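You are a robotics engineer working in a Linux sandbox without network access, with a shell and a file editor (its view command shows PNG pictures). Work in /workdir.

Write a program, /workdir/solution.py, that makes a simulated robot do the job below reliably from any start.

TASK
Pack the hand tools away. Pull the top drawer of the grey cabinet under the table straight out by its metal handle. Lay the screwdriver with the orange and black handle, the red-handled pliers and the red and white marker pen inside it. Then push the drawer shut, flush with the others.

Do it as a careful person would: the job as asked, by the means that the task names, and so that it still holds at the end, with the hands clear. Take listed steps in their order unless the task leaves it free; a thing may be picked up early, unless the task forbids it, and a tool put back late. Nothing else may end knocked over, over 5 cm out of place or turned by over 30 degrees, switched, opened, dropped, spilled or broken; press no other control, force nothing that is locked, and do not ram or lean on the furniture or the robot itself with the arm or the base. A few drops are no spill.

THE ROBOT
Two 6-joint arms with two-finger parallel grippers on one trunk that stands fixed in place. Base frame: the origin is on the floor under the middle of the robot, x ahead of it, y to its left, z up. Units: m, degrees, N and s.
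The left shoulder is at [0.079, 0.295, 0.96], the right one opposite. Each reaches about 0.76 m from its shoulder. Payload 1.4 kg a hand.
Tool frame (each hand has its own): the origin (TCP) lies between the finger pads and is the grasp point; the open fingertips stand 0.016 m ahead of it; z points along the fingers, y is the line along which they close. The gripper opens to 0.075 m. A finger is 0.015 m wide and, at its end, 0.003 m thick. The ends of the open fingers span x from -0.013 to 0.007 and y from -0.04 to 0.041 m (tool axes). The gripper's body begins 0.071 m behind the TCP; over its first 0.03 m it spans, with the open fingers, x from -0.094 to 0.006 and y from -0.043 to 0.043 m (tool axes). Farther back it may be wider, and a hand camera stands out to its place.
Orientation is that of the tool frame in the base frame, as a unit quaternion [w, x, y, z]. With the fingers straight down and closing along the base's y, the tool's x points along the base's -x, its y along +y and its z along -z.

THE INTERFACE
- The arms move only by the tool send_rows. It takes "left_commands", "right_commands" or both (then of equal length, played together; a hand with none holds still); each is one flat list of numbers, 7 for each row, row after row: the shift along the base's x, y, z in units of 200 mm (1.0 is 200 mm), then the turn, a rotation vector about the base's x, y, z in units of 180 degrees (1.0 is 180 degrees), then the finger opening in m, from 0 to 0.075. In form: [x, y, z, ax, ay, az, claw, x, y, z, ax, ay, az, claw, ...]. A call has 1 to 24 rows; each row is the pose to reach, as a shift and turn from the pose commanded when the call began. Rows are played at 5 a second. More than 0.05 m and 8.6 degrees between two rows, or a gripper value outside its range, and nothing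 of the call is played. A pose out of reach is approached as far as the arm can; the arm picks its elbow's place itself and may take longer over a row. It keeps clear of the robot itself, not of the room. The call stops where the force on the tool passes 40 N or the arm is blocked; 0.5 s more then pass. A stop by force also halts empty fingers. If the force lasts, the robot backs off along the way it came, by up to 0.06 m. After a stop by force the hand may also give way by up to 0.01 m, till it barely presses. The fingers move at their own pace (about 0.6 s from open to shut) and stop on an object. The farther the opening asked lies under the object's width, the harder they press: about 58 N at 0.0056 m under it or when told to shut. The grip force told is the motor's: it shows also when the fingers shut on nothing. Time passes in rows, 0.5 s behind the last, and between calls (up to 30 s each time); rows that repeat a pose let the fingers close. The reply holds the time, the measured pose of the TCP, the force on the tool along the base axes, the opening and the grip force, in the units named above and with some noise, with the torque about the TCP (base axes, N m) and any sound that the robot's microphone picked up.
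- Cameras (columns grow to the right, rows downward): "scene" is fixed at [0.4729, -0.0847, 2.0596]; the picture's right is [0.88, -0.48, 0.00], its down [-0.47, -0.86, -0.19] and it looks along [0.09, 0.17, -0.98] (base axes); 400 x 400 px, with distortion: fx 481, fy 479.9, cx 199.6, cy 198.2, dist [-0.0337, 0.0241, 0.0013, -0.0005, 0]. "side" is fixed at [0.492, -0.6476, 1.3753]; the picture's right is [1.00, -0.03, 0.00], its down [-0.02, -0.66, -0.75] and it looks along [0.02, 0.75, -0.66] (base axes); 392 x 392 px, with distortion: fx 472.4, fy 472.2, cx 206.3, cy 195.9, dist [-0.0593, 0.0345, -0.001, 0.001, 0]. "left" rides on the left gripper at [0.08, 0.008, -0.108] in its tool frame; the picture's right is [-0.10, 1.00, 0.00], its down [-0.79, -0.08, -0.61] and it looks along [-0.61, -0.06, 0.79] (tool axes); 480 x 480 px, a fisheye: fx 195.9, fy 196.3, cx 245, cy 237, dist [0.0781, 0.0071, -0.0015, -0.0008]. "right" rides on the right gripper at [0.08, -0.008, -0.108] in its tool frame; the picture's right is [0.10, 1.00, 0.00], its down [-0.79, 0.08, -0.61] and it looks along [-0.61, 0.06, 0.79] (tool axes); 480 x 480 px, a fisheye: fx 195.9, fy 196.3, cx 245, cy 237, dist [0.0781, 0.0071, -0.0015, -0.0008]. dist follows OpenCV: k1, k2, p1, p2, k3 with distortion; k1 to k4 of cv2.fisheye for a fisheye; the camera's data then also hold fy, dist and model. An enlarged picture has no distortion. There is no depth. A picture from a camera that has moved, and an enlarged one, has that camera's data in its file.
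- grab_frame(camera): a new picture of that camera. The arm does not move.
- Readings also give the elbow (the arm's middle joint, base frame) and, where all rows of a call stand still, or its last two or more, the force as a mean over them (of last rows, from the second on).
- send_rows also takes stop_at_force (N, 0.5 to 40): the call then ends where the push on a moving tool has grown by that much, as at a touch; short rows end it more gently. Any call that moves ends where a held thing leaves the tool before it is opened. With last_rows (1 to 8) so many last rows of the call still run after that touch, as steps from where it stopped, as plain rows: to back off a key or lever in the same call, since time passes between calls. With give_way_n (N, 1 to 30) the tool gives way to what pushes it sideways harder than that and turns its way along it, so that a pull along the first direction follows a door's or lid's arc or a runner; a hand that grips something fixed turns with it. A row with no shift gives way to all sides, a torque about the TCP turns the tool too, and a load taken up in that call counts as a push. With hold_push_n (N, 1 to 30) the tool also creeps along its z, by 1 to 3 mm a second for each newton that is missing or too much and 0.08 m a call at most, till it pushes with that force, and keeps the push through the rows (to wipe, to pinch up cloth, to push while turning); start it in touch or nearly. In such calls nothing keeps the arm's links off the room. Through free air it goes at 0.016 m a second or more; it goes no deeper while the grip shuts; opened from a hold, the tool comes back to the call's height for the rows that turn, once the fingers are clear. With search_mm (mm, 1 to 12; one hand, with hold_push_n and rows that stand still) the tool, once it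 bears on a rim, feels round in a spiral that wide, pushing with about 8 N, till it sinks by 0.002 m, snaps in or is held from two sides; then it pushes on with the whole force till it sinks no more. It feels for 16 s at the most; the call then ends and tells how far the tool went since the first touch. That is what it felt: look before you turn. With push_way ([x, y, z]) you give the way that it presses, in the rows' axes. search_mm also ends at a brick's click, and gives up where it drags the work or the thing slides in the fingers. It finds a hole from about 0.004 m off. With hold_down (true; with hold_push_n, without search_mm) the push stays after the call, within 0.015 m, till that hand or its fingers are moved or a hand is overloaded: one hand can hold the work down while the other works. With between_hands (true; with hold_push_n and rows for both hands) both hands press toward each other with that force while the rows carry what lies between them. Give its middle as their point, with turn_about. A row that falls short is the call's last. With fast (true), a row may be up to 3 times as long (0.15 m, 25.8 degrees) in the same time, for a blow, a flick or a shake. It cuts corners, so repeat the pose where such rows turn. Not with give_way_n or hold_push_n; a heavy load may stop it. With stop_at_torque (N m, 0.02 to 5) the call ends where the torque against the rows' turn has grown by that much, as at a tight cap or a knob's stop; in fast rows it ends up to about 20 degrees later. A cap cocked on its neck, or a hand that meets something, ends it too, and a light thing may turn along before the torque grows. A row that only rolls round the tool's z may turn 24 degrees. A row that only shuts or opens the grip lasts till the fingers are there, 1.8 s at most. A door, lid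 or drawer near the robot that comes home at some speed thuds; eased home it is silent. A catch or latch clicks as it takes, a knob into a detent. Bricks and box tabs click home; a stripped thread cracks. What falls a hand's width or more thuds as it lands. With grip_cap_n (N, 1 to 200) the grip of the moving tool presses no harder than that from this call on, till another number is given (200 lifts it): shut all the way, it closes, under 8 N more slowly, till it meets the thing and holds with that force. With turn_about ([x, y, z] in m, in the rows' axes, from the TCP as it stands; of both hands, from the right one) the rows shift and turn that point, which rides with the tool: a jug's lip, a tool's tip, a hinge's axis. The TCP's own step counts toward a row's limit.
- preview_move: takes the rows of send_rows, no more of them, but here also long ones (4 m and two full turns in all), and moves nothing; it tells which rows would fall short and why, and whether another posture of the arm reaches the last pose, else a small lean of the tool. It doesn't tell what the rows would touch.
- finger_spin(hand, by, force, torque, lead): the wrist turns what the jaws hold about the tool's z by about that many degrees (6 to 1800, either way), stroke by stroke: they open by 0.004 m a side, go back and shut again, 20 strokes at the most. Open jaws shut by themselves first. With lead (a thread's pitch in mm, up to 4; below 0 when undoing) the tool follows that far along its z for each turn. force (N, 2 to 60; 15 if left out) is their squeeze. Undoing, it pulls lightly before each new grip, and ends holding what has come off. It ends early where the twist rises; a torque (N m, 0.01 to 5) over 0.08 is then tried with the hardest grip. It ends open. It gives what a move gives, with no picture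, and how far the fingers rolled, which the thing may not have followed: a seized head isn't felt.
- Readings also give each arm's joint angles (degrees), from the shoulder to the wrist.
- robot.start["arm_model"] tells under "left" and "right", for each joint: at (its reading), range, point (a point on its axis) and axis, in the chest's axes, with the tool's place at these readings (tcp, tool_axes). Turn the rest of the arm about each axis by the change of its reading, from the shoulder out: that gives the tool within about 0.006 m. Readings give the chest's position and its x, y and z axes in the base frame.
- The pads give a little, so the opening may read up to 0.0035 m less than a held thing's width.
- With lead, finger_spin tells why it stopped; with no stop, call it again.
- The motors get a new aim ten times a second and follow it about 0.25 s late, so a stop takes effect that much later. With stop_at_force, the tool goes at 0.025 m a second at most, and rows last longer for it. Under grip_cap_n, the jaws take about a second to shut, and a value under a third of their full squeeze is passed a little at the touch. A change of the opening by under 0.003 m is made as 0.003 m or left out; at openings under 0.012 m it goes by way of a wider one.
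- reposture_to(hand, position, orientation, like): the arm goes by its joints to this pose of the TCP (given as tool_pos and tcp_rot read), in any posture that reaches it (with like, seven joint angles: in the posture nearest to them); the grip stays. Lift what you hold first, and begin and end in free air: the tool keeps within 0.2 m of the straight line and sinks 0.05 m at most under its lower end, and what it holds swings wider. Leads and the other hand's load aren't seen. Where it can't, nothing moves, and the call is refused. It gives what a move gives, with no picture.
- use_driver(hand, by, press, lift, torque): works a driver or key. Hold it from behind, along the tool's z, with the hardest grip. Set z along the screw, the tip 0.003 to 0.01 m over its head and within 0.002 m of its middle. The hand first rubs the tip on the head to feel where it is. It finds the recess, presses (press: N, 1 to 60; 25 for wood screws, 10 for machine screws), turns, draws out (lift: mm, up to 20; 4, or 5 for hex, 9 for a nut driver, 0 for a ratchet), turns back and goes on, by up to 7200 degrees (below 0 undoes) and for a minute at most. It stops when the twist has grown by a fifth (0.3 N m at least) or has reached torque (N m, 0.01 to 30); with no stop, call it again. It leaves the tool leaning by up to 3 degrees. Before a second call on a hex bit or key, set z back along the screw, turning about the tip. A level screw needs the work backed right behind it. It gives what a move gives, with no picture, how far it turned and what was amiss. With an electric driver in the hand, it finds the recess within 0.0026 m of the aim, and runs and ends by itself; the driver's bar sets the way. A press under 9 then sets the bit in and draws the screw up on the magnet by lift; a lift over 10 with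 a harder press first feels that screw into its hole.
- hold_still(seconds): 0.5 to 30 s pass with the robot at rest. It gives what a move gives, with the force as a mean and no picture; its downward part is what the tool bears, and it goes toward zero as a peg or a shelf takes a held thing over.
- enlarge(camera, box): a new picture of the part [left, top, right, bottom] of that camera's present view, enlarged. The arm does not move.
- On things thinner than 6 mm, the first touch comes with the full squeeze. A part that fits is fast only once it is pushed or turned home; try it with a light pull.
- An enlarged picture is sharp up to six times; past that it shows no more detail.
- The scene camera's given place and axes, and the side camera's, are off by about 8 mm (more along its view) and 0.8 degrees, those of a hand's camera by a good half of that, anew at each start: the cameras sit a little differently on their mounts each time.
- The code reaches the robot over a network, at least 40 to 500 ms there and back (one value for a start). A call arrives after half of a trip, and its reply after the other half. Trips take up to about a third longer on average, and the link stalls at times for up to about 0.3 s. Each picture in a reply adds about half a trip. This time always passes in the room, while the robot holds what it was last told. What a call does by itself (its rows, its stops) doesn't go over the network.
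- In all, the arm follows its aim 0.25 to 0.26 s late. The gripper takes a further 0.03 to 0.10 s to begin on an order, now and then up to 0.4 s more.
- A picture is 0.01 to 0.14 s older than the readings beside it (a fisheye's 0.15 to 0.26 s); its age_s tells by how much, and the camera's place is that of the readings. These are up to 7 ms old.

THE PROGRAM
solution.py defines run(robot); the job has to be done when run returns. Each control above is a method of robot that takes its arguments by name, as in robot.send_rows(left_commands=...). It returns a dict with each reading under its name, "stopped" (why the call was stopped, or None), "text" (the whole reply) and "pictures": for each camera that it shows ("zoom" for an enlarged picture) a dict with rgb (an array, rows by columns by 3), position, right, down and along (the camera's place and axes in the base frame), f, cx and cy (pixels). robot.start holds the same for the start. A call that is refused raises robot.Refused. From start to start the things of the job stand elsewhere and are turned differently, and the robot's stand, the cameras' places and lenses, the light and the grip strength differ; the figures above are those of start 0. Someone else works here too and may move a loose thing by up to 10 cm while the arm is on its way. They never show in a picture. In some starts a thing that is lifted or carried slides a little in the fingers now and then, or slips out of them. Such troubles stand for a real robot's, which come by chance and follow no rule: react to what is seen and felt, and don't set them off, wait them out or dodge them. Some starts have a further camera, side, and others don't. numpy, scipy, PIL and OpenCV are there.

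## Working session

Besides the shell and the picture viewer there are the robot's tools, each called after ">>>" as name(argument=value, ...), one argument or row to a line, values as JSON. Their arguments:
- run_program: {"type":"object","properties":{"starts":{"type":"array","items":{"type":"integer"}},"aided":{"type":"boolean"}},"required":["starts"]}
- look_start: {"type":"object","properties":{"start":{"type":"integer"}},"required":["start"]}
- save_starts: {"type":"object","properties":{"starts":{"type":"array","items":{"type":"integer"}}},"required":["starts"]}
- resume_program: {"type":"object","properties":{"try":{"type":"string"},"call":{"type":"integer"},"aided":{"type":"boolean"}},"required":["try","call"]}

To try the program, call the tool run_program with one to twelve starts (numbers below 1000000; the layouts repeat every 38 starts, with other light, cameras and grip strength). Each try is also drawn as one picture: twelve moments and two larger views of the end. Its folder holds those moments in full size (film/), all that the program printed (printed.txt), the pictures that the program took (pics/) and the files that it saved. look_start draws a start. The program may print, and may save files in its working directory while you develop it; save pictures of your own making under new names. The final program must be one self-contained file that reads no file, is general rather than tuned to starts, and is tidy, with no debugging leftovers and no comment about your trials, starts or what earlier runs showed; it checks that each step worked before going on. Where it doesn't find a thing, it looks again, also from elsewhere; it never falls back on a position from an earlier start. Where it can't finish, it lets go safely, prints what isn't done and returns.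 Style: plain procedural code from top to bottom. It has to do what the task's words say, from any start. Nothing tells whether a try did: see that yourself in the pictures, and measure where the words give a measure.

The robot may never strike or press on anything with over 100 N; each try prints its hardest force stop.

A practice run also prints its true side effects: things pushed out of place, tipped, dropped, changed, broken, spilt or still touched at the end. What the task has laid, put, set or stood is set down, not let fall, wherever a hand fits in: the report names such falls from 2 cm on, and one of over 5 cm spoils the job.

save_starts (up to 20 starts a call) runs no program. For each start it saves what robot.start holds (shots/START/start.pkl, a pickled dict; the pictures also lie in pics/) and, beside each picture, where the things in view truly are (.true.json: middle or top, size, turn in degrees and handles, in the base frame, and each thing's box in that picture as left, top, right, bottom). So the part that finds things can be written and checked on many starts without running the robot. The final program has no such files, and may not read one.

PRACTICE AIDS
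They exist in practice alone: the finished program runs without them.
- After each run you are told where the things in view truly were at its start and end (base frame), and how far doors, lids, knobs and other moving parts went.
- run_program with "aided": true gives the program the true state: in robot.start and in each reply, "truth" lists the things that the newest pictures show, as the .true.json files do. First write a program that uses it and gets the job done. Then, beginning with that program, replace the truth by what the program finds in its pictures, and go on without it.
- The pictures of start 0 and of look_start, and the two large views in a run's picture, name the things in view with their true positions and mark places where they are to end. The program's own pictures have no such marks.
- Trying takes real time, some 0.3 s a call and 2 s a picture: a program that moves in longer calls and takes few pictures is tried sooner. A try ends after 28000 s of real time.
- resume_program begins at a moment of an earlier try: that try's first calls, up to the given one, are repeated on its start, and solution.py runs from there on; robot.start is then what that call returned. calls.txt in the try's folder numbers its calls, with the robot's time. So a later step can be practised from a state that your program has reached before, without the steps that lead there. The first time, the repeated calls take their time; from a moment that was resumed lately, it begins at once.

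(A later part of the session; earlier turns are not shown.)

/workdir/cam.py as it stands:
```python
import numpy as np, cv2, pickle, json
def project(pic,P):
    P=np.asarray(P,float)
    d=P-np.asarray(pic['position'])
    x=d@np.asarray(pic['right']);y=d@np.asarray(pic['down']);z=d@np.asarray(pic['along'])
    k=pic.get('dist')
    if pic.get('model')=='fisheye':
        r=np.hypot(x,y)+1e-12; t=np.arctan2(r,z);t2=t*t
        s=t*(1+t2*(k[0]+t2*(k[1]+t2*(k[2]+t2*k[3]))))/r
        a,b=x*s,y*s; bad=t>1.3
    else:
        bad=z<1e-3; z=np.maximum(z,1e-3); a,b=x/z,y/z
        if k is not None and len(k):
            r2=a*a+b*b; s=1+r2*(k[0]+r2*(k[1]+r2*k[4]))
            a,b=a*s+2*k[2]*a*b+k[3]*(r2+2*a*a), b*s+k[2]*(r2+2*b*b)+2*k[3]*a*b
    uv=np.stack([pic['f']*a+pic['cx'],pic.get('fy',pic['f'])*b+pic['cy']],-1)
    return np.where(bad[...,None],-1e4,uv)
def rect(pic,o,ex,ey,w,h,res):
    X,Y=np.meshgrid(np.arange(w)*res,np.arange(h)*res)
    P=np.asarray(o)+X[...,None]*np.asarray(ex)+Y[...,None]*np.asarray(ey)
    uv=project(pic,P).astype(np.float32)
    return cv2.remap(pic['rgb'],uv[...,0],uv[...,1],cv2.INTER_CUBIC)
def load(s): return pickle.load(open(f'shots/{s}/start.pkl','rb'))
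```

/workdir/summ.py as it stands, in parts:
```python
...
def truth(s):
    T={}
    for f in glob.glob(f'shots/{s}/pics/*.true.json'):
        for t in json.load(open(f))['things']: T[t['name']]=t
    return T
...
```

```bash
cd /workdir; cat ik.py grid.py; cat exp/base.py exp/e3.py
```

```text
import numpy as np
from scipy.spatial.transform import Rotation as Ro
UP=np.array([0,0,1.])
SIDE={'left':1,'right':-1}
def ik(h,p,R):
    """joint angles deg (az,sh,el,pitch,yaw,roll), chord"""
    x,z=R[...,0],R[...,2]
    w=p-0.1663*z-0.044*x-np.array([0.06,0.3*SIDE[h],0.96])
    az=np.arctan2(w[...,1],w[...,0]);c,s=np.cos(az),np.sin(az)
    zr,zt=z[...,0]*c+z[...,1]*s,-z[...,0]*s+z[...,1]*c
    a=np.pi-np.arctan2(zr,-z[...,2])
    r=np.hypot(w[...,0],w[...,1])-0.02-0.074*np.sin(a);u=w[...,2]-0.074*np.cos(a)
    L=np.hypot(r,u);l1,l2=0.264,np.hypot(0.245,0.06)
    sh=np.arctan2(r,u)-np.arccos(np.clip((l1**2+L**2-l2**2)/(2*l1*L),-1,1))
    el=np.arccos(np.clip((L**2-l1**2-l2**2)/(2*l1*l2),-1,1))+np.arctan2(0.06,0.245)
    n=np.stack([-np.cos(a)*c,-np.cos(a)*s,np.sin(a)],-1)
    roll=np.arctan2((R[...,1]*n).sum(-1),-(x*n).sum(-1))
    return np.degrees(np.stack([az,sh,el,a-sh-el,np.arcsin(zt),roll],-1)),L
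def frames(yaw,pitch,lean):
    yaw,pitch,lean=np.broadcast_arrays(yaw,pitch,lean)
    R=Ro.from_euler('ZXY',np.stack([yaw,lean,-pitch],-1).reshape(-1,3),degrees=True).as_matrix()@np.diag([-1,1,-1.])
    return R.reshape(yaw.shape+(3,3))
if __name__=='__main__':
    import pickle;from kin import fk
    m=pickle.load(open('shots/0/start.pkl','rb'))['arm_model']
    for h in SIDE:
        p,R,_,_=fk(m[h],[20,50,0,60,30,70,40]);print(ik(h,p,R))
def fk2(h,q):
    q=np.radians(q);az,sh,el,pi,yaw,roll=[q[...,i,None] for i in range(6)]
    e=np.cos(az)*[1,0,0]+np.sin(az)*[0,1,0];t=np.cross(UP,e)
    d=lambda a:e*np.sin(a)+UP*np.cos(a)
    S=np.array([0.06,0.3*SIDE[h],0.96])+0.02*e;E=S+0.264*d(sh);b=sh+el;K=E+0.06*d(b-np.pi/2);J=K+0.245*d(b);a=b+pi
    W=J+0.074*d(a);n=d(a-np.pi/2);z=d(a)*np.cos(yaw)+t*np.sin(yaw);m=t*np.cos(yaw)-d(a)*np.sin(yaw)
    x=-n*np.cos(roll)+m*np.sin(roll);y=m*np.cos(roll)+n*np.sin(roll)
    return W+0.1663*z+0.044*x,np.stack([x,y,z],-1),dict(S=S,E=E,K=K,J=J,W=W,n=n)
from cam import *; from mont import mont
import sys,time
from scipy.spatial.transform import Rotation as Ro
from scipy.optimize import least_squares
from scipy.ndimage import map_coordinates
np.set_printoptions(precision=4,suppress=True,linewidth=200)
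out=np.array([-1,-1,0])/2**.5; lat=np.array([1,-1,0])/2**.5;UP=np.array([0,0,1.])
def pose(h,r):
    q=list(r[h+'_tcp_rot'])
    return np.array(r[h+'_tool_pos']),Ro.from_quat(q[1:]+q[:1]).as_matrix()
def model(w=0.118,top=0.048,pitch=0.096,n=6):
    P=[];T=[]
    for k in range(n+1):
        for v in np.linspace(-w+.01,w-.01,14): P.append([0,v,top-pitch*k]);T.append([0,1,0])
    for v in (-w,w):
        for k in range(n):
            for f in np.linspace(.12,.88,6): P.append([0,v,top-pitch*(k+f)]);T.append([0,0,1])
    return np.array(P),np.array(T,float)
def sample(im,uv):
    return map_coordinates(im,[uv[...,1],uv[...,0]],order=1,mode='constant')
def ridge(pic):
    g=np.log(cv2.GaussianBlur(pic['rgb'].astype(np.float32).mean(2),(0,0),0.8)+12)
    return g
def profiles(pic,g,P,T,offs):
    u=project(pic,P);t=project(pic,P+0.002*T)-u;t/=np.linalg.norm(t,axis=1)[:,None]+1e-9
    n=t[:,::-1]*[1,-1]
    def at(o): return np.mean([sample(g,u[:,None]+o[None,:,None]*n[:,None]+k*t[:,None]) for k in (-2,-1,0,1,2)],0)
    return u,n,np.clip(np.minimum(at(offs-2.5),at(offs+2.5))-at(offs),0,0.08)
def fit(pic,tcp,O,A,mod=None,free=False):
    P0,T0=mod or model(); P=O+P0@A.T; T=T0@A.T
    g=ridge(pic)
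    def tf(x,P): return Ro.from_rotvec(x[:3]).apply(P-tcp)+tcp+x[3:6]
    x=np.zeros(6); rng=np.random.default_rng(0)
    sig=np.array([.05,.05,.05,.012,.012,.008])
    from scipy.ndimage import maximum_filter1d,gaussian_filter1d
    for scale,blur in ((1,7),(0.6,4),(0.3,2.5),(0.15,1.5)):
        offs=np.arange(-50,50.1,0.5)
        u,n,prof=profiles(pic,g,tf(x,P),T,offs)
        prof=gaussian_filter1d(maximum_filter1d(prof,int(blur*3),axis=1),blur*1.5,axis=1)
        J=np.stack([((project(pic,tf(x+1e-4*e,P))-u)*n).sum(1)/1e-4 for e in np.eye(6)],1)
        J[np.abs(J).max(1)>1e5]=0
        m=np.zeros(6);C=np.diag((sig*scale)**2)
        for it in range(5):
            D=rng.multivariate_normal(m,C,3000)
            idx=np.clip(np.rint((D@J.T+50)*2).astype(int),0,200)
            sc=prof[np.arange(len(P)),idx].sum(1)-0.04*(((x+D)/sig)**2).sum(1)
            top=D[np.argsort(-sc)[:60]];m=top.mean(0);C=np.cov(top.T)
        x=x+top[0]
    for it in range(3):
        offs=np.arange(-3,3.01,0.125)
        u,n,prof=profiles(pic,g,tf(x,P),T,offs)
        w=prof**2; ok=prof.max(1)>0.02
        d=(w*offs).sum(1)/(w.sum(1)+1e-9); tgt=u+d[:,None]*n
        f=lambda x:np.r_[((project(pic,tf(x,P))-tgt)*n).sum(1)[ok],0.3*x/sig]
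        x=least_squares(f,x,loss='soft_l1',f_scale=0.3).x
    res=f(x)[:-6]
    ext=None
    if free:
        f2=lambda y:np.r_[((project(pic,tf(y,O+model(y[6])[0]@A.T+np.outer(np.arange(len(P))<14,UP)*y[7]))-tgt)*n).sum(1)[ok],0.3*y[:6]/sig]
        ext=least_squares(f2,np.r_[x,0.118,0],loss='soft_l1',f_scale=0.3).x[6:]
    return x,(np.abs(res)<0.7).sum(),np.median(np.abs(res)),project(pic,tf(x,P)),ok,ext
if __name__=='__main__':
  A=np.array([out,lat,UP]).T
  for s in sys.argv[1:]:
    d=f'runs/004_start{s}';H=pickle.load(open(d+'/H.pkl','rb'));ims=[]
    for k in range(17):
        r=pickle.load(open(f'{d}/r{k:02d}.pkl','rb'));pic=r['pictures']['right'];p,R=pose('right',r['read'])
        t=time.time();x,n,med,uv,ok,ext=fit(pic,p,H-0.04*out,A,free=True)
        print(s,k,'rot cab',np.degrees(-x[:3]@A).round(1),'tool',np.degrees(-x[:3]@R).round(1),'pos cab',(-x[3:]@A*1000).round(1),'tool',(-x[3:]@R*1000).round(1),n,round(med,2),ext)
        im=(255*(pic['rgb'][...,::-1]/255.)**0.7).astype(np.uint8).copy()
        for u,o in zip(uv,ok): cv2.circle(im,tuple(np.rint(u).astype(int).tolist()),1,(0,255,0) if o else (0,0,255),-1)
        ims.append(im)
    mont([ims[i] for i in (0,1,3,5,6,7,10,11,12,14,15,16)],f'v/g{s}.png',4,400)
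import numpy as np, cv2, pickle, time, os, sys
sys.path.insert(0,'/workdir')
from scipy.spatial.transform import Rotation as Ro
np.set_printoptions(precision=4,suppress=True,linewidth=200)
UP=np.array([0,0,1.]); out=np.array([-1,-1,0])/2**.5; lat=np.array([1,-1,0])/2**.5;A=np.array([out,lat,UP]).T
S={};AIM={}
def log(*a):
    with open('log.txt','a') as f: print(*a,file=f)
def pose(h,r=None):
    r=r or S['r']; q=list(r[h+'_tcp_rot'])
    return np.array(r[h+'_tool_pos']),Ro.from_quat(q[1:]+q[:1]).as_matrix()
def down(yaw,tilt=0,az=None):
    c,s=np.cos(np.radians(yaw)),np.sin(np.radians(yaw))
    R=np.array([[-c,-s,0],[-s,c,0],[0,0,-1.]]).T
    a=np.radians(yaw if az is None else az)
    return Ro.from_rotvec(np.radians(tilt)*np.array([np.sin(a),-np.cos(a),0])).as_matrix()@R
def move(h,p=None,R=None,g=None,step=0.04,ang=8,hold=0,quiet=False,**kw):
    p0,R0=AIM[h]
    if g is not None: S[h]=g
    g=S.get(h,0.075)
    d=np.zeros(3) if p is None else np.array(p)-p0
    w=np.zeros(3) if R is None else np.degrees(Ro.from_matrix(R@R0.T).as_rotvec())
    n=int(max(1,np.ceil(np.linalg.norm(d)/step),np.ceil(np.linalg.norm(w)/ang)))
    k=0
    while k<n:
        m=min(24-hold,n-k)
        rows=[]
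        for i in list(range(1,m+1))+[m]*(hold if k+m==n else 0): rows+=list(d*i/n/0.2)+list(w*i/n/180)+[g]
        S['r']=r=S['robot'].send_rows(**{h+'_commands':[float(x) for x in rows]},**kw); k+=m
        if any('out of reach' in k for k in r): r['stopped']='short'
        if r['stopped']: break
    p1,R1=pose(h)
    AIM[h]=(p1,R1) if r['stopped'] else (p0+d,R0 if R is None else R)
    extra={k:v for k,v in r.items() if k not in S['robot'].start and 'mean' not in k and 'allow' not in k}
    if not quiet: log(h[0],r['clock'],'pos',p1,'err',((p1-p0-d)@A*1000).round(1),np.degrees(Ro.from_matrix(R1@(R0 if R is None else R).T).as_rotvec()@A).round(1),'F',(np.array(r[h+'_force'])@A).round(1),'gap',r[h+'_finger_gap'],r[h+'_grip_force'],'q',np.delete(r[h+'_joint angles'],2).round().astype(int),r['stopped'] or '',extra or '')
    return r
def settle(h,p,n=1):
    for _ in range(n): move(h,AIM[h][0]+p-pose(h)[0])
def keep(name,r):
    pickle.dump(r,open(name+'.pkl','wb'))
def grab(c,name):
    r=S['robot'].grab_frame(camera=c); r['read']=S['r']; keep(name,r); return r['pictures'][c]
def zoom(c,box,name):
    r=S['robot'].enlarge(camera=c,box=box); r['read']=S['r']; keep(name,r); return r['pictures']['zoom']
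def init(robot):
    S['robot']=robot;S['r']=robot.start
    for h in ('left','right'): AIM[h]=pose(h)
def truth(name,r=None):
    for t in (r or S['r'])['truth']:
        if t['name']==name: return t

def zoom_at(c,P,half,name):
    import cam
    pic=S['robot'].start['pictures'][c];u=cam.project(pic,P);w=half*pic['f']/np.dot(P-pic['position'],pic['along']);n=pic['rgb'].shape[0]
    u=np.clip(u,w,n-w)
    return zoom(c,[int(u[0]-w),int(u[1]-w),int(u[0]+w),int(u[1]+w)],name)
def run(robot):
    import grid
    init(robot)
    H=np.array(truth('top drawer')['handles'][0])
    move('left',[0.2,0.55,1.0],down(60))
    keep('H',H)
    move('right',H+0.2*out+[0,0,0.35],down(0,10,45))
    move('right',H+0.14*out+[0,0,0.1],down(-45,30,45))
    R=down(-45,52,45)
    move('right',H-0.06*R[:,2],R,g=0.045,hold=2)
    pic=grab('right','a');p=pose('right')[0]
    x,n,*_=grid.fit(pic,p,H-0.042*out,A,mod=grid.model(0.117,0.046))
    G=Ro.from_rotvec(x[:3]).apply(H-p)+p+x[3:]
    log('fit',n,np.degrees(x[:3]@A),(G-H)@A*1000)
    move('right',G,step=0.015);settle('right',G)
    grab('right','b');grab('side','bs')
    move('right',g=0,hold=2)
    grab('right','c')
    G=AIM['right'][0]
    for d in np.arange(1,11)*0.03:
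        r=move('right',G+d*out,down(-45,52-min(1,d/0.27)*45,45),step=0.015)
        log('   drawer',d,(truth('top drawer') or {}).get('now'))
        if r['stopped']: break
    grab('right','d');grab('side','ds');grab('scene','dc')
    move('right',g=0.035,hold=2)
    move('right',AIM['right'][0]+0.1*UP)
    grab('right','e');grab('side','es')
    move('right',H+0.17*out+0.2*UP,down(45,10),g=0.075)
    grab('right','f')
    move('right',H+0.17*out+0.08*UP,down(45,10))
    grab('right','g')
    move('right',H+0.17*out+0.01*UP,down(45,0))
    grab('right','h');grab('side','hs')
    for k in range(12):
        r=move('right',AIM['right'][0]-0.005*UP)
        if pose('right')[0][2]-AIM['right'][0][2]>0.018: break
    grab('right','i');grab('side','is')
    for k in range(6):
        r=move('right',AIM['right'][0]+0.005*UP)
    move('right',H+0.17*out+0.01*UP,down(45,0))
    r=move('right',H+0.17*out-0.06*UP,step=0.005,stop_at_force=6);log(r['text'])
    move('right',AIM['right'][0]+0.05*UP)
    move('right',H+0.17*out+0.3*UP,down(45,0))
    move('right',[0.32,-0.42,1.0],down(-10))
    grab('scene','j');grab('side','js')
```

View /workdir/start0/pics/000_side.png

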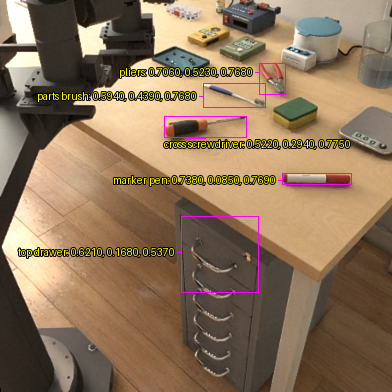

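```bash
cd /workdir; cat summ.py cam.py mont.py pk.py; ls runs/005_start8; python3 pk.py runs/005_start8 4 400 bs c ds dc es f g hs j js; cat runs/005_start8/log.txt | cut -c1-220
```

```text
import pickle,json,glob,sys,numpy as np
def truth(s):
    T={}
    for f in glob.glob(f'shots/{s}/pics/*.true.json'):
        for t in json.load(open(f))['things']: T[t['name']]=t
    return T
if __name__=='__main__':
  for s in range(int(sys.argv[1]),int(sys.argv[2])):
    d=pickle.load(open(f'shots/{s}/start.pkl','rb'));T=truth(s)
    dr=T.get('top drawer')
    print(s,'side' in d['pictures'],'L',d['left_tool_pos'],'R',d['right_tool_pos'],'chest',d['chest position'],'scene',d['pictures']['scene']['position'],d['pictures']['scene']['rgb'].shape, d['pictures']['scene']['f'])
    if dr: print('   drawer',dr['handles'],round(np.degrees(np.arctan2(dr['axis'][1],dr['axis'][0]))),dr['shut_open'])
    print('   ',' | '.join(f"{k[:10]} {t['centre']} {t.get('yaw')}" for k,t in sorted(T.items()) if k!='top drawer'))
import numpy as np, cv2, pickle, json
def project(pic,P):
    P=np.asarray(P,float)
    d=P-np.asarray(pic['position'])
    x=d@np.asarray(pic['right']);y=d@np.asarray(pic['down']);z=d@np.asarray(pic['along'])
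    k=pic.get('dist')
    if pic.get('model')=='fisheye':
        r=np.hypot(x,y)+1e-12; t=np.arctan2(r,z);t2=t*t
        s=t*(1+t2*(k[0]+t2*(k[1]+t2*(k[2]+t2*k[3]))))/r
        a,b=x*s,y*s; bad=t>1.3
    else:
        bad=z<1e-3; z=np.maximum(z,1e-3); a,b=x/z,y/z
        if k is not None and len(k):
            r2=a*a+b*b; s=1+r2*(k[0]+r2*(k[1]+r2*k[4]))
            a,b=a*s+2*k[2]*a*b+k[3]*(r2+2*a*a), b*s+k[2]*(r2+2*b*b)+2*k[3]*a*b
    uv=np.stack([pic['f']*a+pic['cx'],pic.get('fy',pic['f'])*b+pic['cy']],-1)
    return np.where(bad[...,None],-1e4,uv)
def rect(pic,o,ex,ey,w,h,res):
    X,Y=np.meshgrid(np.arange(w)*res,np.arange(h)*res)
    P=np.asarray(o)+X[...,None]*np.asarray(ex)+Y[...,None]*np.asarray(ey)
    uv=project(pic,P).astype(np.float32)
    return cv2.remap(pic['rgb'],uv[...,0],uv[...,1],cv2.INTER_CUBIC)
def load(s): return pickle.load(open(f'shots/{s}/start.pkl','rb'))
import sys,cv2,numpy as np
def mont(files,out,cols=4,size=400,labels=None):
    ims=[]
    for i,f in enumerate(files):
        im=cv2.imread(f) if isinstance(f,str) else f
        if im is None: im=np.zeros((size,size,3),np.uint8)
        h,w=im.shape[:2]; s=size/max(h,w)
        im=cv2.resize(im,(int(w*s),int(h*s)),interpolation=cv2.INTER_AREA if s<1 else cv2.INTER_CUBIC)
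        c=np.zeros((size,size,3),np.uint8); c[:im.shape[0],:im.shape[1]]=im
        cv2.putText(c,str(labels[i]) if labels else str(i),(4,16),0,0.55,(0,255,255),2)
        ims.append(c)
    while len(ims)%cols: ims.append(np.zeros_like(ims[0]))
    cv2.imwrite(out,np.vstack([np.hstack(ims[i:i+cols]) for i in range(0,len(ims),cols)]))
if __name__=='__main__':
    out=sys.argv[1];cols=int(sys.argv[2]);size=int(sys.argv[3]);fs=sys.argv[4:]
    mont(fs,out,cols,size,['/'.join(f.split('/')[-3::2])[-26:] for f in fs])
import sys,pickle
from mont import mont
d=sys.argv[1];cols=int(sys.argv[2]);size=int(sys.argv[3]);ims=[];lab=[]
for n in sys.argv[4:]:
    r=pickle.load(open(f'{d}/{n}.pkl','rb'))
    for k,p in r['pictures'].items(): ims.append(p['rgb'][...,::-1].copy());lab.append(n+' '+k)
mont(ims,'v/a.png',cols,size,lab)
H.pkl
a.pkl
b.pkl
bs.pkl
c.pkl
calls.txt
d.pkl
dc.pkl
ds.pkl
e.pkl
es.pkl
f.pkl
film
film.png
g.pkl
h.pkl
hs.pkl
i.pkl
is.pkl
j.pkl
js.pkl
log.txt
pics
printed.txt
solution.py
l 2.7 pos [0.1994 0.5489 1.0007] err [1.2 0.4 0.7] [-0.6  0.4  0. ] F [-0.1  0.8  1. ] gap 0.0751 0.0 q [-60  12  86  81  90   0]  
r 4.2 pos [ 0.3689 -0.1554  0.907 ] err [-0.9  0.9  5. ] [ 0.4  0.3 -0.3] F [-0.6  0.1  2.3] gap 0.0751 0.1 q [ 20  17 101  52  86  21]  
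r 6.3 pos [ 0.4086 -0.114   0.6537] err [ 1.7 -0.3  1.7] [ 0.2 -0.6  0.2] F [ 2.5 -1.6  2.8] gap 0.0751 0.1 q [ 17  56 123 -25  77  65]  
r 8.0 pos [ 0.4813 -0.0485  0.593 ] err [-3.3  4.8  4.1] [ 0.3 -0.2 -0.2] F [ 2.3 -0.6  3.9] gap 0.0449 0.1 q [ 20  83 101 -53  71  74]  
fit 125 [-0.3907  0.0972 -0.6431] [-2.5095  2.3344  4.6974]
r 10.1 pos [ 0.5159 -0.0146  0.5632] err [-1.9  3.   6.5] [0.4 0.8 0.3] F [ 4.6 -1.9  6.9] gap 0.0449 0.0 q [ 22  92  82 -45  72  75]  
r 11.0 pos [ 0.5109 -0.0144  0.5547] err [-0.5  2.3  4.5] [0.1 0.2 0.4] F [ 2.3 -0.3  4.2] gap 0.0449 0.1 q [ 22  94  81 -45  72  75]  
r 13.3 pos [ 0.5119 -0.0138  0.5553] err [-1.6  2.5  5.1] [1.9 0.9 1.6] F [4.5 0.4 3.9] gap 0.0116 54.6 q [ 23  94  81 -46  72  74]  
r 14.8 pos [ 0.4991 -0.0298  0.5557] err [-11.3   4.8   5.5] [3.1 2.9 0.5] F [-5.4  0.7 -2.8] gap 0.0116 54.9 q [ 22  90  88 -46  74  72]  
   drawer 0.03 0.0197
r 16.1 pos [ 0.479  -0.0501  0.5549] err [-12.7   4.9   4.7] [3.5 3.2 0.9] F [-3.7 -0.1 -0.9] gap 0.0116 54.7 q [ 21  87  94 -45  75  70]  
   drawer 0.06 0.0484
r 17.2 pos [ 0.4583 -0.0711  0.5543] err [-13.2   5.2   4.1] [3.6 3.5 1.6] F [-3.4 -0.3 -1. ] gap 0.0116 55.1 q [ 20  84 100 -42  76  67]  
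   drawer 0.09 0.0779
r 18.3 pos [ 0.4388 -0.0908  0.554 ] err [-15.5   5.3   3.8] [4.  4.1 2.1] F [-3.3 -0.4 -1.5] gap 0.0116 55.4 q [ 19  81 105 -40  77  64]  
   drawer 0.12 0.1057
r 19.6 pos [ 0.4198 -0.11    0.5531] err [-18.5   5.4   2.9] [4.2 4.4 2.6] F [-4.1 -0.4 -0.5] gap 0.0116 54.8 q [ 18  78 109 -37  78  62]  
   drawer 0.15 0.1319
r 20.8 pos [ 0.3999 -0.1302  0.5526] err [-20.1   5.7   2.4] [3.6 4.5 3.5] F [-3.3 -2.  -0.8] gap 0.0116 54.9 q [ 16  76 113 -33  79  59]  
   drawer 0.18 0.1596
r 21.9 pos [ 0.3798 -0.1499  0.5522] err [-22.    5.4   2. ] [3.1 4.9 3.8] F [-2.4 -1.6 -0.4] gap 0.0119 54.9 q [ 15  75 116 -30  81  57]  
   drawer 0.21 0.186
r 23.0 pos [ 0.3594 -0.169   0.5522] err [-24.1   4.5   2. ] [2.4 5.5 4.3] F [-3.6 -2.6  0. ] gap 0.0119 54.5 q [ 13  73 118 -27  82  55]  
   drawer 0.24 0.2115
r 24.4 pos [ 0.3423 -0.1863  0.5525] err [-29.7   4.6   2.3] [1.9 6.7 4.6] F [-2.1 -3.6  0.4] gap 0.0119 55.2 q [ 12  72 120 -25  83  53]  
   drawer 0.27 0.2347
r 25.5 pos [ 0.3173 -0.211   0.5525] err [-24.6   4.4   2.3] [1.5 5.9 4.7] F [-3.3 -2.8  0.2] gap 0.0119 55.8 q [  8  72 126 -29  83  49]  
   drawer 0.3 0.2692
r 28.0 pos [ 0.3093 -0.2181  0.5518] err [-13.9   3.7   1.6] [0.2 3.5 0.4] F [-1.6 -0.1 -2.9] gap 0.0351 1.3 q [  6  72 126 -27  84  52]  
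r 29.3 pos [ 0.2968 -0.2237  0.6484] err [-1.1 -1.1 -1.8] [-0.4  0.3  0.3] F [-0.8  0.6 -3.6] gap 0.0348 0.1 q [  7  48 138 -12  85  52]  
r 33.2 pos [ 0.3859 -0.1363  0.7477] err [ 3.5 -0.6 -4.3] [-0.4 -0.9 -0.4] F [ 1.8 -0.2 -1.7] gap 0.0748 0.0 q [ 27  39 108  24  87 -17]  
r 34.8 pos [ 0.3903 -0.1336  0.6365] err [-1.5  0.6  4.5] [-0.2  0.  -0.2] F [ 3.  -0.5  2.8] gap 0.0748 0.0 q [ 27  58 105   7  87 -17]  
r 36.3 pos [ 0.3923 -0.1339  0.5648] err [-2.7  2.3  2.8] [-0.1  0.7 -0.1] F [ 5.  -1.3  4.6] gap 0.0748 0.1 q [ 28  77  85  18  90 -17]  
r 37.8 pos [ 0.3919 -0.1334  0.5592] err [-2.8  1.6  2.2] [-0.2  0.4 -0.1] F [ 4.6 -1.1  4.5] gap 0.0748 0.0 q [ 28  78  84  18  90 -16]  
r 38.7 pos [ 0.3904 -0.1342  0.5545] err [-1.1  1.1  2.5] [-0.3  0.2 -0.1] F [ 3.2 -0.6  3.4] gap 0.0748 0.0 q [ 28  79  83  18  90 -16]  
r 39.7 pos [ 0.3904 -0.1344  0.55  ] err [-1.   1.3  3. ] [-0.3  0.2 -0.1] F [ 3.  -0.4  2.9] gap 0.0748 0.2 q [ 28  80  82  18  90 -16]  
r 40.6 pos [ 0.3903 -0.1342  0.5452] err [-1.1  1.1  3.2] [-0.3  0.2 -0.1] F [ 5.6 -1.3  5.7] gap 0.0748 0.0 q [ 28  81  82  17  90 -16]  
r 41.5 pos [ 0.3902 -0.1341  0.5407] err [-1.1  0.9  3.7] [-0.3  0.1 -0.1] F [ 2.9 -0.6  3.6] gap 0.0748 0.0 q [ 28  82  81  17  90 -16]  
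r 42.4 pos [ 0.3902 -0.1342  0.5362] err [-1.   1.   4.2] [-0.3  0.2 -0.1] F [ 5.7 -1.2  5.4] gap 0.0748 0.0 q [ 28  83  80  17  90 -16]  
r 43.3 pos [ 0.3905 -0.1341  0.5358] err [-1.3  1.1  8.8] [-0.4 -0.3 -0.1] F [ 4.  -0.1  5.3] gap 0.0748 0.0 q [ 28  83  79  18  90 -16]  
r 44.3 pos [ 0.3907 -0.1339  0.535 ] err [-1.6  1.1 13. ] [-0.5 -0.7 -0.1] F [ 4.9 -0.9  7.6] gap 0.0748 0.1 q [ 28  84  78  19  90 -16]  
r 45.2 pos [ 0.3907 -0.1337  0.5345] err [-1.7  1.  17.5] [-0.7 -1.1  0. ] F [ 5.7 -1.1 12.8] gap 0.0748 0.1 q [ 28  84  77  20  90 -16]  
r 46.1 pos [ 0.3908 -0.1337  0.5343] err [-1.8  1.1 22.3] [-1.  -1.7 -0.1] F [ 5.2 -1.  15. ] gap 0.0748 0.0 q [ 28  85  76  21  90 -16]  
r 47.6 pos [ 0.391  -0.1334  0.5347] err [-2.1  1.  17.7] [-0.9 -1.6 -0.1] F [-3.   1.   8.6] gap 0.0748 0.0 q [ 28  85  76  21  90 -16]  
r 48.6 pos [ 0.3911 -0.1332  0.5353] err [-2.3  0.9 13.3] [-0.8 -1.3  0. ] F [-5.   1.1  4.1] gap 0.0748 0.1 q [ 28  84  77  20  90 -16]  
r 49.5 pos [ 0.3909 -0.1332  0.5356] err [-2.2  0.8  8.6] [-0.6 -0.8  0. ] F [-3.   1.7  3.5] gap 0.0748 0.1 q [ 28  84  78  19  90 -16]  
r 50.4 pos [ 0.3909 -0.1335  0.536 ] err [-2.  1.  4.] [-0.4  0.  -0.1] F [-4.1  3.  -1.3] gap 0.0748 0.1 q [ 28  83  79  18  90 -16]  
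r 51.3 pos [ 0.3887 -0.1346  0.5363] err [ 0.3  0.2 -0.7] [-0.6 -0.1  0. ] F [-3.5  2.5 -2.1] gap 0.0748 0.1 q [ 28  83  80  17  90 -16]  
r 52.2 pos [ 0.384  -0.1379  0.5368] err [ 6.  -0.8 -5.2] [-0.7 -0.7 -0.1] F [-2.2  0.8 -3.2] gap 0.0748 0.1 q [ 28  82  81  17  90 -16]  
r 53.2 pos [ 0.3865 -0.1363  0.557 ] err [ 3.1 -0.1 -5. ] [-0.4 -0.1 -0.1] F [-3.   1.1 -3.7] gap 0.0748 0.1 q [ 28  78  85  17  90 -16]  
r 54.5 pos [ 0.3891 -0.135   0.5568] err [ 0.3  0.8 64.8] [-0.4  0.3 -0.1] F [-0.5  0.2 -0.6] gap 0.0748 0.1 q [ 28  78  84  17  90 -16] stopped in row 3 (right hand): the force on the tool changed by as much as was aske
clock: 54.5
left_tool_pos: [0.1998, 0.5504, 1.0013]
left_tcp_rot: [0.003, -0.5, 0.866, 0.006]
left_force: [0.4, -0.3, 0.6]
left_ft_torque: [0.01, -0.02, 0.0]
left_finger_gap: 0.0751
left_grip_force: 0.0
left_joint angles: [-60.5, 12.5, 0.0, 85.7, 81.2, 90.4, -0.5]
left_elbow: [0.098, 0.3668, 1.218]
right_tool_pos: [0.3891, -0.135, 0.5568]
right_tcp_rot: [0.001, -0.382, 0.924, 0.004]
right_force: [0.5, 0.2, -0.6]
right_ft_torque: [0.01, 0.0, 0.01]
right_finger_gap: 0.0748
right_grip_force: 0.1
right_joint angles: [28.4, 78.4, 0.0, 84.2, 17.2, 89.5, -16.5]
right_elbow: [0.305, -0.1681, 1.0132]
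right joints allow a turn about the tool's z of: [140.0, -100.0]
chest position: [0.0, -0.0001, 0.9601]
chest axes: [[1.0, 0.0, 0.0], [0.0, 1.0, 0.0], [0.0, 0.0, 1.0]]
stopped in row 3 (right hand): the force on the tool changed by as much as was asked; the commanded pose now lies on the row's line, as far along as the tool got
r 55.6 pos [ 0.3874 -0.1358  0.6029] err [ 1.8 -0.6 -3.9] [ 0.2 -0.4  0. ] F [-3.7  1.4 -3. ] gap 0.0748 0.0 q [ 28  70  90  20  90 -16]  
r 57.8 pos [ 0.3868 -0.1352  0.8478] err [ 2.1 -0.7 -4.2] [-0.1 -0.8  0. ] F [ 5.5 -1.  -1.6] gap 0.0748 0.0 q [ 29  36  88  57  90 -16]  
r 60.4 pos [ 0.3198 -0.4198  1.0019] err [ 0.  -0.3  1.9] [ 0.  -0.6  0. ] F [ 2.3 -7.1 -4.6] gap 0.0748 0.0 q [-22  13  85  82  90 -12]  
```

View /workdir/v/a.png

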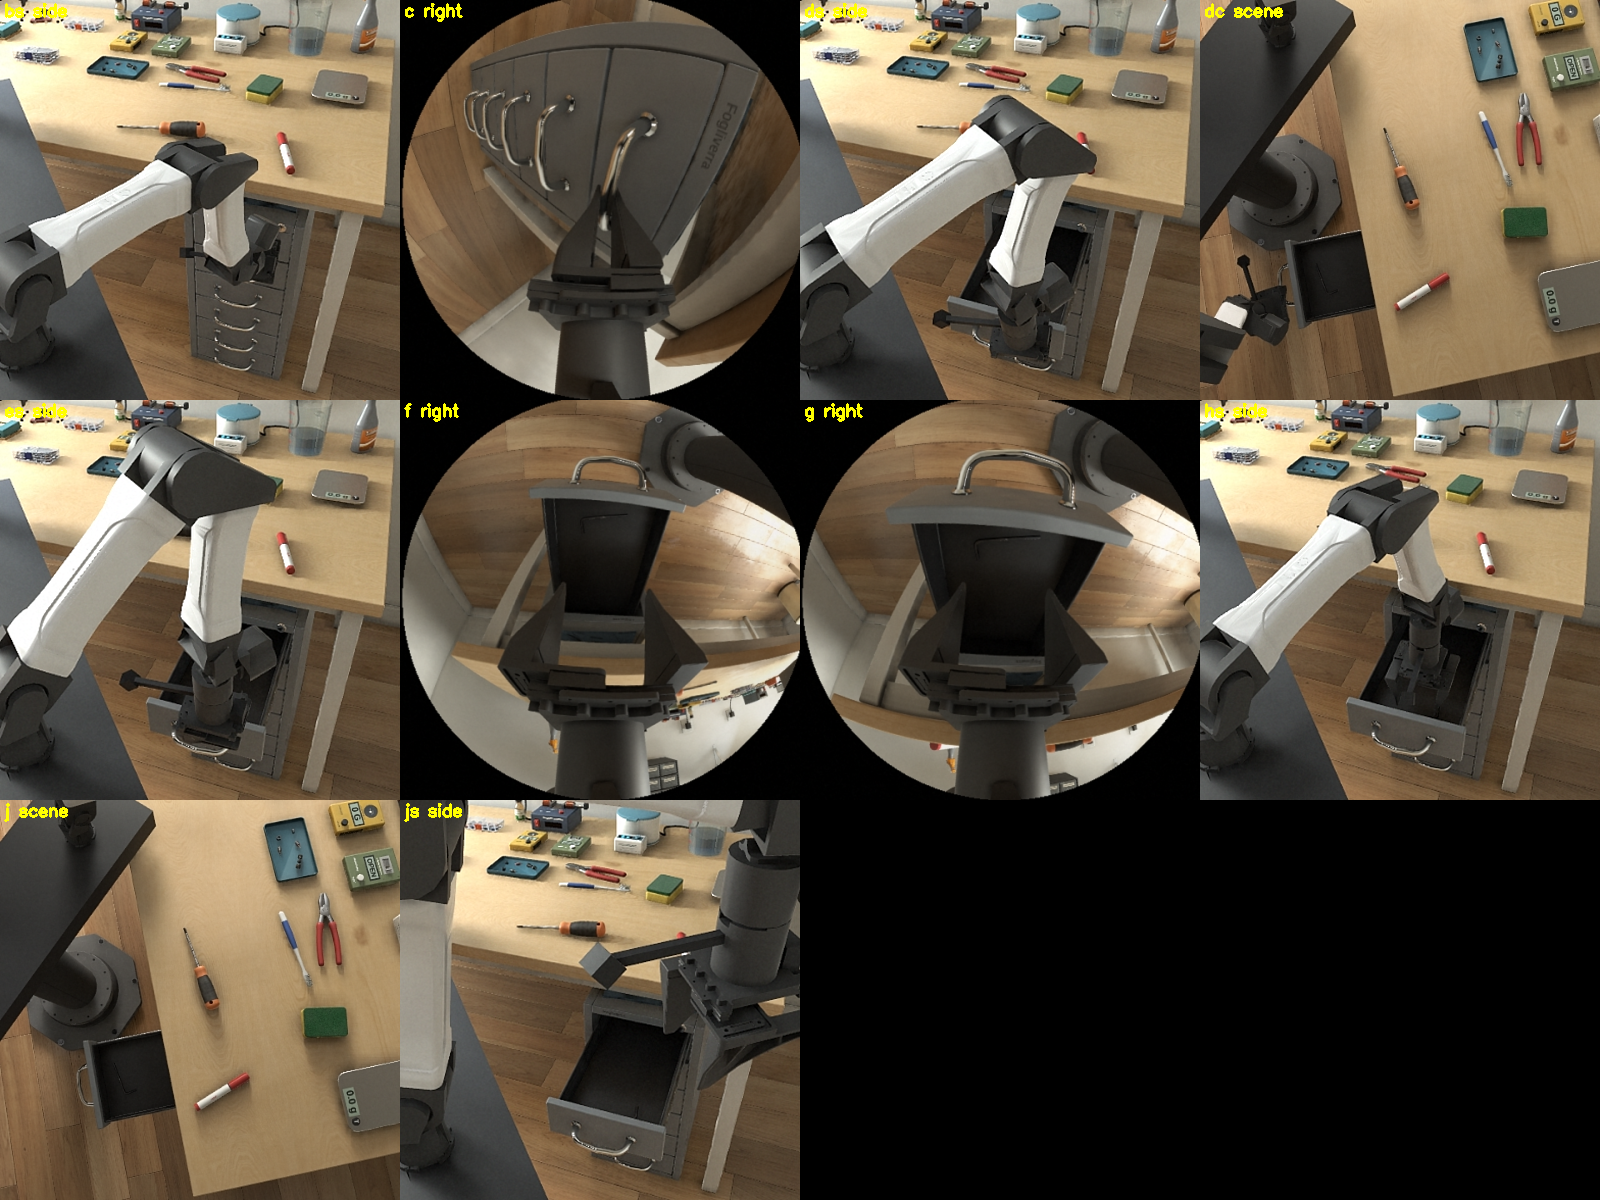

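```bash
cd /workdir; cat > t10.py <<'E'
from summ import *
out=np.array([-1,-1,0])/2**.5; lat=np.array([1,-1,0])/2**.5
for s in range(38):
    T=truth(s);dr=T.get('top drawer')
    H=np.array(dr['handles'][0]) if dr else None
    o=f'{s:2d} H {None if H is None else H[:2].round(3)}'
    for k in ('cross screwdriver','pliers','marker pen'):
        t=T.get(k)
        if t:
            c=np.array(t['centre']); rl=np.hypot(c[0]-.06,c[1]-.3); rr=np.hypot(c[0]-.06,c[1]+.3); az=np.degrees(np.arctan2(c[1]-.3,c[0]-.06))
            o+=f' | {k[:3]} {c[0]:.2f},{c[1]:.2f} y{t["yaw"]:4.0f} rel{(t["yaw"]-az+180)%360-180:4.0f} L{rl:.2f} R{rr:.2f}'
        else: o+=' | '+k[:3]+' -'
    print(o)
E
python3 t10.py; cat exp/e5.py | head -40
```

```text
 0 H [0.509 0.057] | cro 0.52,0.29 y  21 rel  22 L0.46 R0.75 | pli 0.71,0.52 y -85 rel-104 L0.68 R1.05 | mar 0.74,0.09 y  -4 rel  14 L0.71 R0.78
 1 H [0.474 0.021] | cro 0.30,0.32 y -56 rel -60 L0.24 R0.66 | pli 0.70,0.50 y 157 rel 140 L0.67 R1.02 | mar 0.63,0.09 y 137 rel 157 L0.61 R0.69
 2 H [0.474 0.021] | cro 0.45,0.28 y -38 rel -35 L0.39 R0.70 | pli 0.69,0.50 y 131 rel 113 L0.66 R1.02 | mar 0.62,0.22 y -21 rel -13 L0.57 R0.77
 3 H [0.509 0.057] | cro 0.40,0.36 y -35 rel -46 L0.34 R0.74 | pli 0.75,0.47 y -49 rel -63 L0.72 R1.04 | mar 0.61,0.15 y -14 rel   2 L0.57 R0.71
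 4 H [0.544 0.021] | cro 0.32,0.30 y 106 rel 106 L0.26 R0.65 | pli 0.70,0.48 y 123 rel 108 L0.67 R1.01 | mar 0.71,0.04 y-121 rel -99 L0.71 R0.74
 5 H [0.474 0.021] | cro 0.25,0.30 y 162 rel 162 L0.19 R0.63 | pli 0.58,0.51 y -49 rel -71 L0.56 R0.97 | mar 0.67,0.07 y 136 rel 157 L0.65 R0.71
 6 H [ 0.544 -0.049] | cro 0.40,0.33 y  30 rel  25 L0.34 R0.71 | pli 0.71,0.38 y 110 rel 103 L0.65 R0.94 | mar 0.60,0.01 y-139 rel-111 L0.61 R0.63
 7 H [0.438 0.057] | cro 0.41,0.28 y 160 rel 163 L0.35 R0.68 | pli 0.57,0.51 y -66 rel -88 L0.55 R0.96 | mar 0.51,0.12 y-143 rel-121 L0.49 R0.62
 8 H [ 0.509 -0.014] | cro 0.43,0.21 y 144 rel 158 L0.38 R0.63 | pli 0.64,0.45 y 127 rel 112 L0.60 R0.95 | mar 0.63,0.00 y  65 rel  93 L0.64 R0.65
 9 H [ 0.474 -0.049] | cro 0.35,0.18 y-177 rel-155 L0.32 R0.56 | pli 0.73,0.38 y 123 rel 117 L0.68 R0.95 | mar 0.53,0.04 y -94 rel -65 L0.53 R0.58
10 H [ 0.544 -0.049] | cro 0.47,0.14 y  50 rel  72 L0.44 R0.60 | pli 0.70,0.43 y -51 rel -63 L0.65 R0.97 | mar 0.55,0.06 y 124 rel 150 L0.54 R0.61
11 H [ 0.474 -0.049] | cro 0.32,0.33 y 114 rel 107 L0.26 R0.68 | pli 0.73,0.40 y -43 rel -51 L0.68 R0.97 | mar 0.65,0.11 y 105 rel 123 L0.62 R0.72
12 H [ 0.474 -0.049] | cro 0.42,0.24 y-126 rel-116 L0.36 R0.65 | pli 0.69,0.39 y 147 rel 139 L0.63 R0.93 | mar 0.50,-0.01 y  11 rel  46 L0.53 R0.53
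13 H [0.474 0.021] | cro 0.36,0.37 y 125 rel 112 L0.31 R0.73 | pli 0.59,0.52 y -47 rel -70 L0.58 R0.98 | mar 0.60,0.10 y 177 rel-162 L0.57 R0.67
14 H [ 0.544 -0.049] | cro 0.53,0.22 y-104 rel -94 L0.47 R0.70 | pli 0.73,0.42 y  46 rel  36 L0.69 R0.99 | mar 0.54,0.07 y-115 rel -90 L0.53 R0.61
15 H [ 0.544 -0.049] | cro 0.37,0.30 y-128 rel-127 L0.31 R0.67 | pli 0.73,0.44 y 119 rel 107 L0.68 R1.00 | mar 0.58,0.16 y  72 rel  87 L0.54 R0.70
16 H [ 0.474 -0.049] | cro 0.33,0.24 y -55 rel -44 L0.28 R0.61 | pli 0.66,0.40 y -94 rel-103 L0.60 R0.91 | mar 0.53,0.16 y -17 rel  -0 L0.49 R0.66
17 H [ 0.474 -0.049] | cro 0.28,0.28 y  44 rel  50 L0.22 R0.62 | pli 0.71,0.37 y -68 rel -74 L0.66 R0.94 | mar 0.64,0.09 y-175 rel-155 L0.62 R0.69
18 H [0.474 0.021] | cro 0.37,0.29 y-124 rel-122 L0.31 R0.66 | pli 0.68,0.52 y -34 rel -54 L0.66 R1.03 | mar 0.70,0.14 y 113 rel 127 L0.66 R0.78
19 H [0.509 0.057] | cro 0.39,0.43 y -50 rel -71 L0.36 R0.80 | pli 0.69,0.52 y-180 rel 161 L0.67 R1.04 | mar 0.60,0.05 y -98 rel -73 L0.59 R0.65
20 H [0.474 0.021] | cro 0.41,0.21 y -73 rel -59 L0.36 R0.62 | pli 0.65,0.48 y -48 rel -65 L0.61 R0.98 | mar 0.67,0.17 y 134 rel 146 L0.62 R0.77
21 H [0.474 0.021] | cro 0.39,0.30 y-171 rel-171 L0.33 R0.69 | pli 0.65,0.45 y 109 rel  95 L0.61 R0.95 | mar 0.55,0.11 y -53 rel -31 L0.52 R0.64
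22 H [0.403 0.092] | cro 0.33,0.25 y-163 rel-153 L0.27 R0.61 | pli 0.58,0.57 y-128 rel-155 L0.59 R1.01 | mar 0.65,0.20 y-157 rel-147 L0.60 R0.77
23 H [ 0.474 -0.049] | cro 0.46,0.24 y -11 rel  -3 L0.40 R0.67 | pli 0.66,0.42 y -26 rel -38 L0.61 R0.94 | mar 0.66,-0.02 y 106 rel 134 L0.67 R0.66
24 H [0.474 0.021] | cro 0.34,0.31 y 135 rel 133 L0.28 R0.67 | pli 0.72,0.48 y -47 rel -62 L0.68 R1.02 | mar 0.67,0.11 y  46 rel  63 L0.64 R0.74
25 H [0.474 0.021] | cro 0.40,0.34 y -22 rel -28 L0.34 R0.72 | pli 0.70,0.50 y 136 rel 119 L0.67 R1.02 | mar 0.61,0.18 y  97 rel 109 L0.56 R0.73
26 H [ 0.509 -0.014] | cro 0.47,0.23 y-167 rel-158 L0.41 R0.67 | pli 0.75,0.44 y -41 rel -52 L0.70 R1.01 | mar 0.69,0.02 y -71 rel -47 L0.69 R0.71
27 H [0.509 0.057] | cro 0.34,0.33 y  30 rel  24 L0.28 R0.69 | pli 0.62,0.52 y 131 rel 110 L0.61 R0.99 | mar 0.70,0.09 y 131 rel 149 L0.67 R0.75
28 H [ 0.474 -0.049] | cro 0.30,0.21 y -75 rel -55 L0.25 R0.57 | pli 0.68,0.40 y 117 rel 108 L0.63 R0.93 | mar 0.55,0.09 y -42 rel -19 L0.54 R0.63
29 H [0.474 0.092] | cro 0.33,0.40 y -99 rel-119 L0.29 R0.75 | pli 0.68,0.53 y -47 rel -67 L0.67 R1.04 | mar 0.69,0.20 y-103 rel -94 L0.64 R0.80
30 H [0.509 0.057] | cro 0.35,0.41 y-108 rel-129 L0.31 R0.77 | pli 0.72,0.52 y  -1 rel -19 L0.70 R1.06 | mar 0.65,0.13 y -76 rel -60 L0.61 R0.73
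31 H [0.474 0.021] | cro 0.23,0.36 y  96 rel  78 L0.18 R0.68 | pli 0.64,0.51 y  54 rel  34 L0.62 R0.99 | mar 0.57,0.20 y 163 rel 174 L0.52 R0.71
32 H [0.474 0.021] | cro 0.44,0.34 y 127 rel 120 L0.39 R0.75 | pli 0.62,0.54 y  51 rel  28 L0.61 R1.01 | mar 0.72,0.12 y   1 rel  16 L0.68 R0.78
33 H [0.474 0.092] | cro 0.42,0.36 y 105 rel  95 L0.37 R0.76 | pli 0.65,0.57 y-112 rel-137 L0.65 R1.05 | mar 0.50,0.25 y  48 rel  55 L0.44 R0.70
34 H [0.474 0.021] | cro 0.35,0.31 y 101 rel  98 L0.29 R0.68 | pli 0.63,0.46 y 113 rel  97 L0.59 R0.95 | mar 0.54,0.22 y-107 rel -97 L0.49 R0.71
35 H [ 0.474 -0.049] | cro 0.44,0.24 y 142 rel 151 L0.39 R0.66 | pli 0.67,0.41 y  62 rel  52 L0.62 R0.93 | mar 0.48,0.04 y-180 rel-148 L0.49 R0.54
36 H [0.474 0.092] | cro 0.38,0.49 y 161 rel 131 L0.37 R0.85 | pli 0.61,0.61 y-138 rel-168 L0.63 R1.07 | mar 0.61,0.11 y-103 rel -84 L0.58 R0.69
37 H [0.403 0.021] | cro 0.29,0.30 y -52 rel -52 L0.23 R0.64 | pli 0.58,0.45 y 139 rel 123 L0.54 R0.91 | mar 0.59,0.03 y  85 rel 113 L0.59 R0.62
def run(robot):
    import ik
    init(robot)
    rng=np.random.default_rng(0);res=[]
    move('left',[0.2,0.55,1.0],down(60))
    for h,q0 in (('right',[30,50,100,10,0,0]),('left',[-35,55,85,20,0,0])):
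        p,R,_=ik.fk2(h,np.array(q0,float))
        move(h,p*[1,1,0]+[0.03,0,0.9],R);move(h,p,R,hold=2)
        p0,R0=AIM[h]
        for k in range(70):
            sg=1 if h=='right' else -1
            q1=np.array([sg*rng.uniform(10,65),rng.uniform(30,118),rng.uniform(40,165),0,rng.uniform(-40,40),rng.uniform(-115,115)])
            if k%3==0: q1[1]=118;q1[2]=rng.uniform(35,70)
            q1[3]=np.clip(rng.uniform(125,190)-q1[1]-q1[2],-85,85)
            Q=np.linspace(q0,q1,25)[1:];P,RR,_=ik.fk2(h,Q)
            rows=np.c_[(P-p0)/0.2,Ro.from_matrix(RR@R0.T).as_rotvec()/np.pi,np.full(24,0.05)]
            try: r=robot.preview_move(**{h+'_commands':rows.ravel().tolist()})
            except robot.Refused as e: log('refused',e);continue
            res.append((h,Q,r['text']))
        move(h,p*[1,1,0]+[0.03,0,0.9],R)
        if h=='right': move('right',[0.32,-0.42,1.0],down(-10))
    keep('res',res)
    move('left',[0.5,0.3,0.9],down(0,30))
    for el in (70,50,45,40,50,35,50,30,50,25,50):
        q=np.array([0,82-(el-13.8)/2,el,0,0,0]);q[3]=140-q[1]-q[2];p,R,_=ik.fk2('left',q);move('left',p,R,step=0.02)
        move('left',p-0.04*UP,step=0.01);move('left',p,step=0.01)
```

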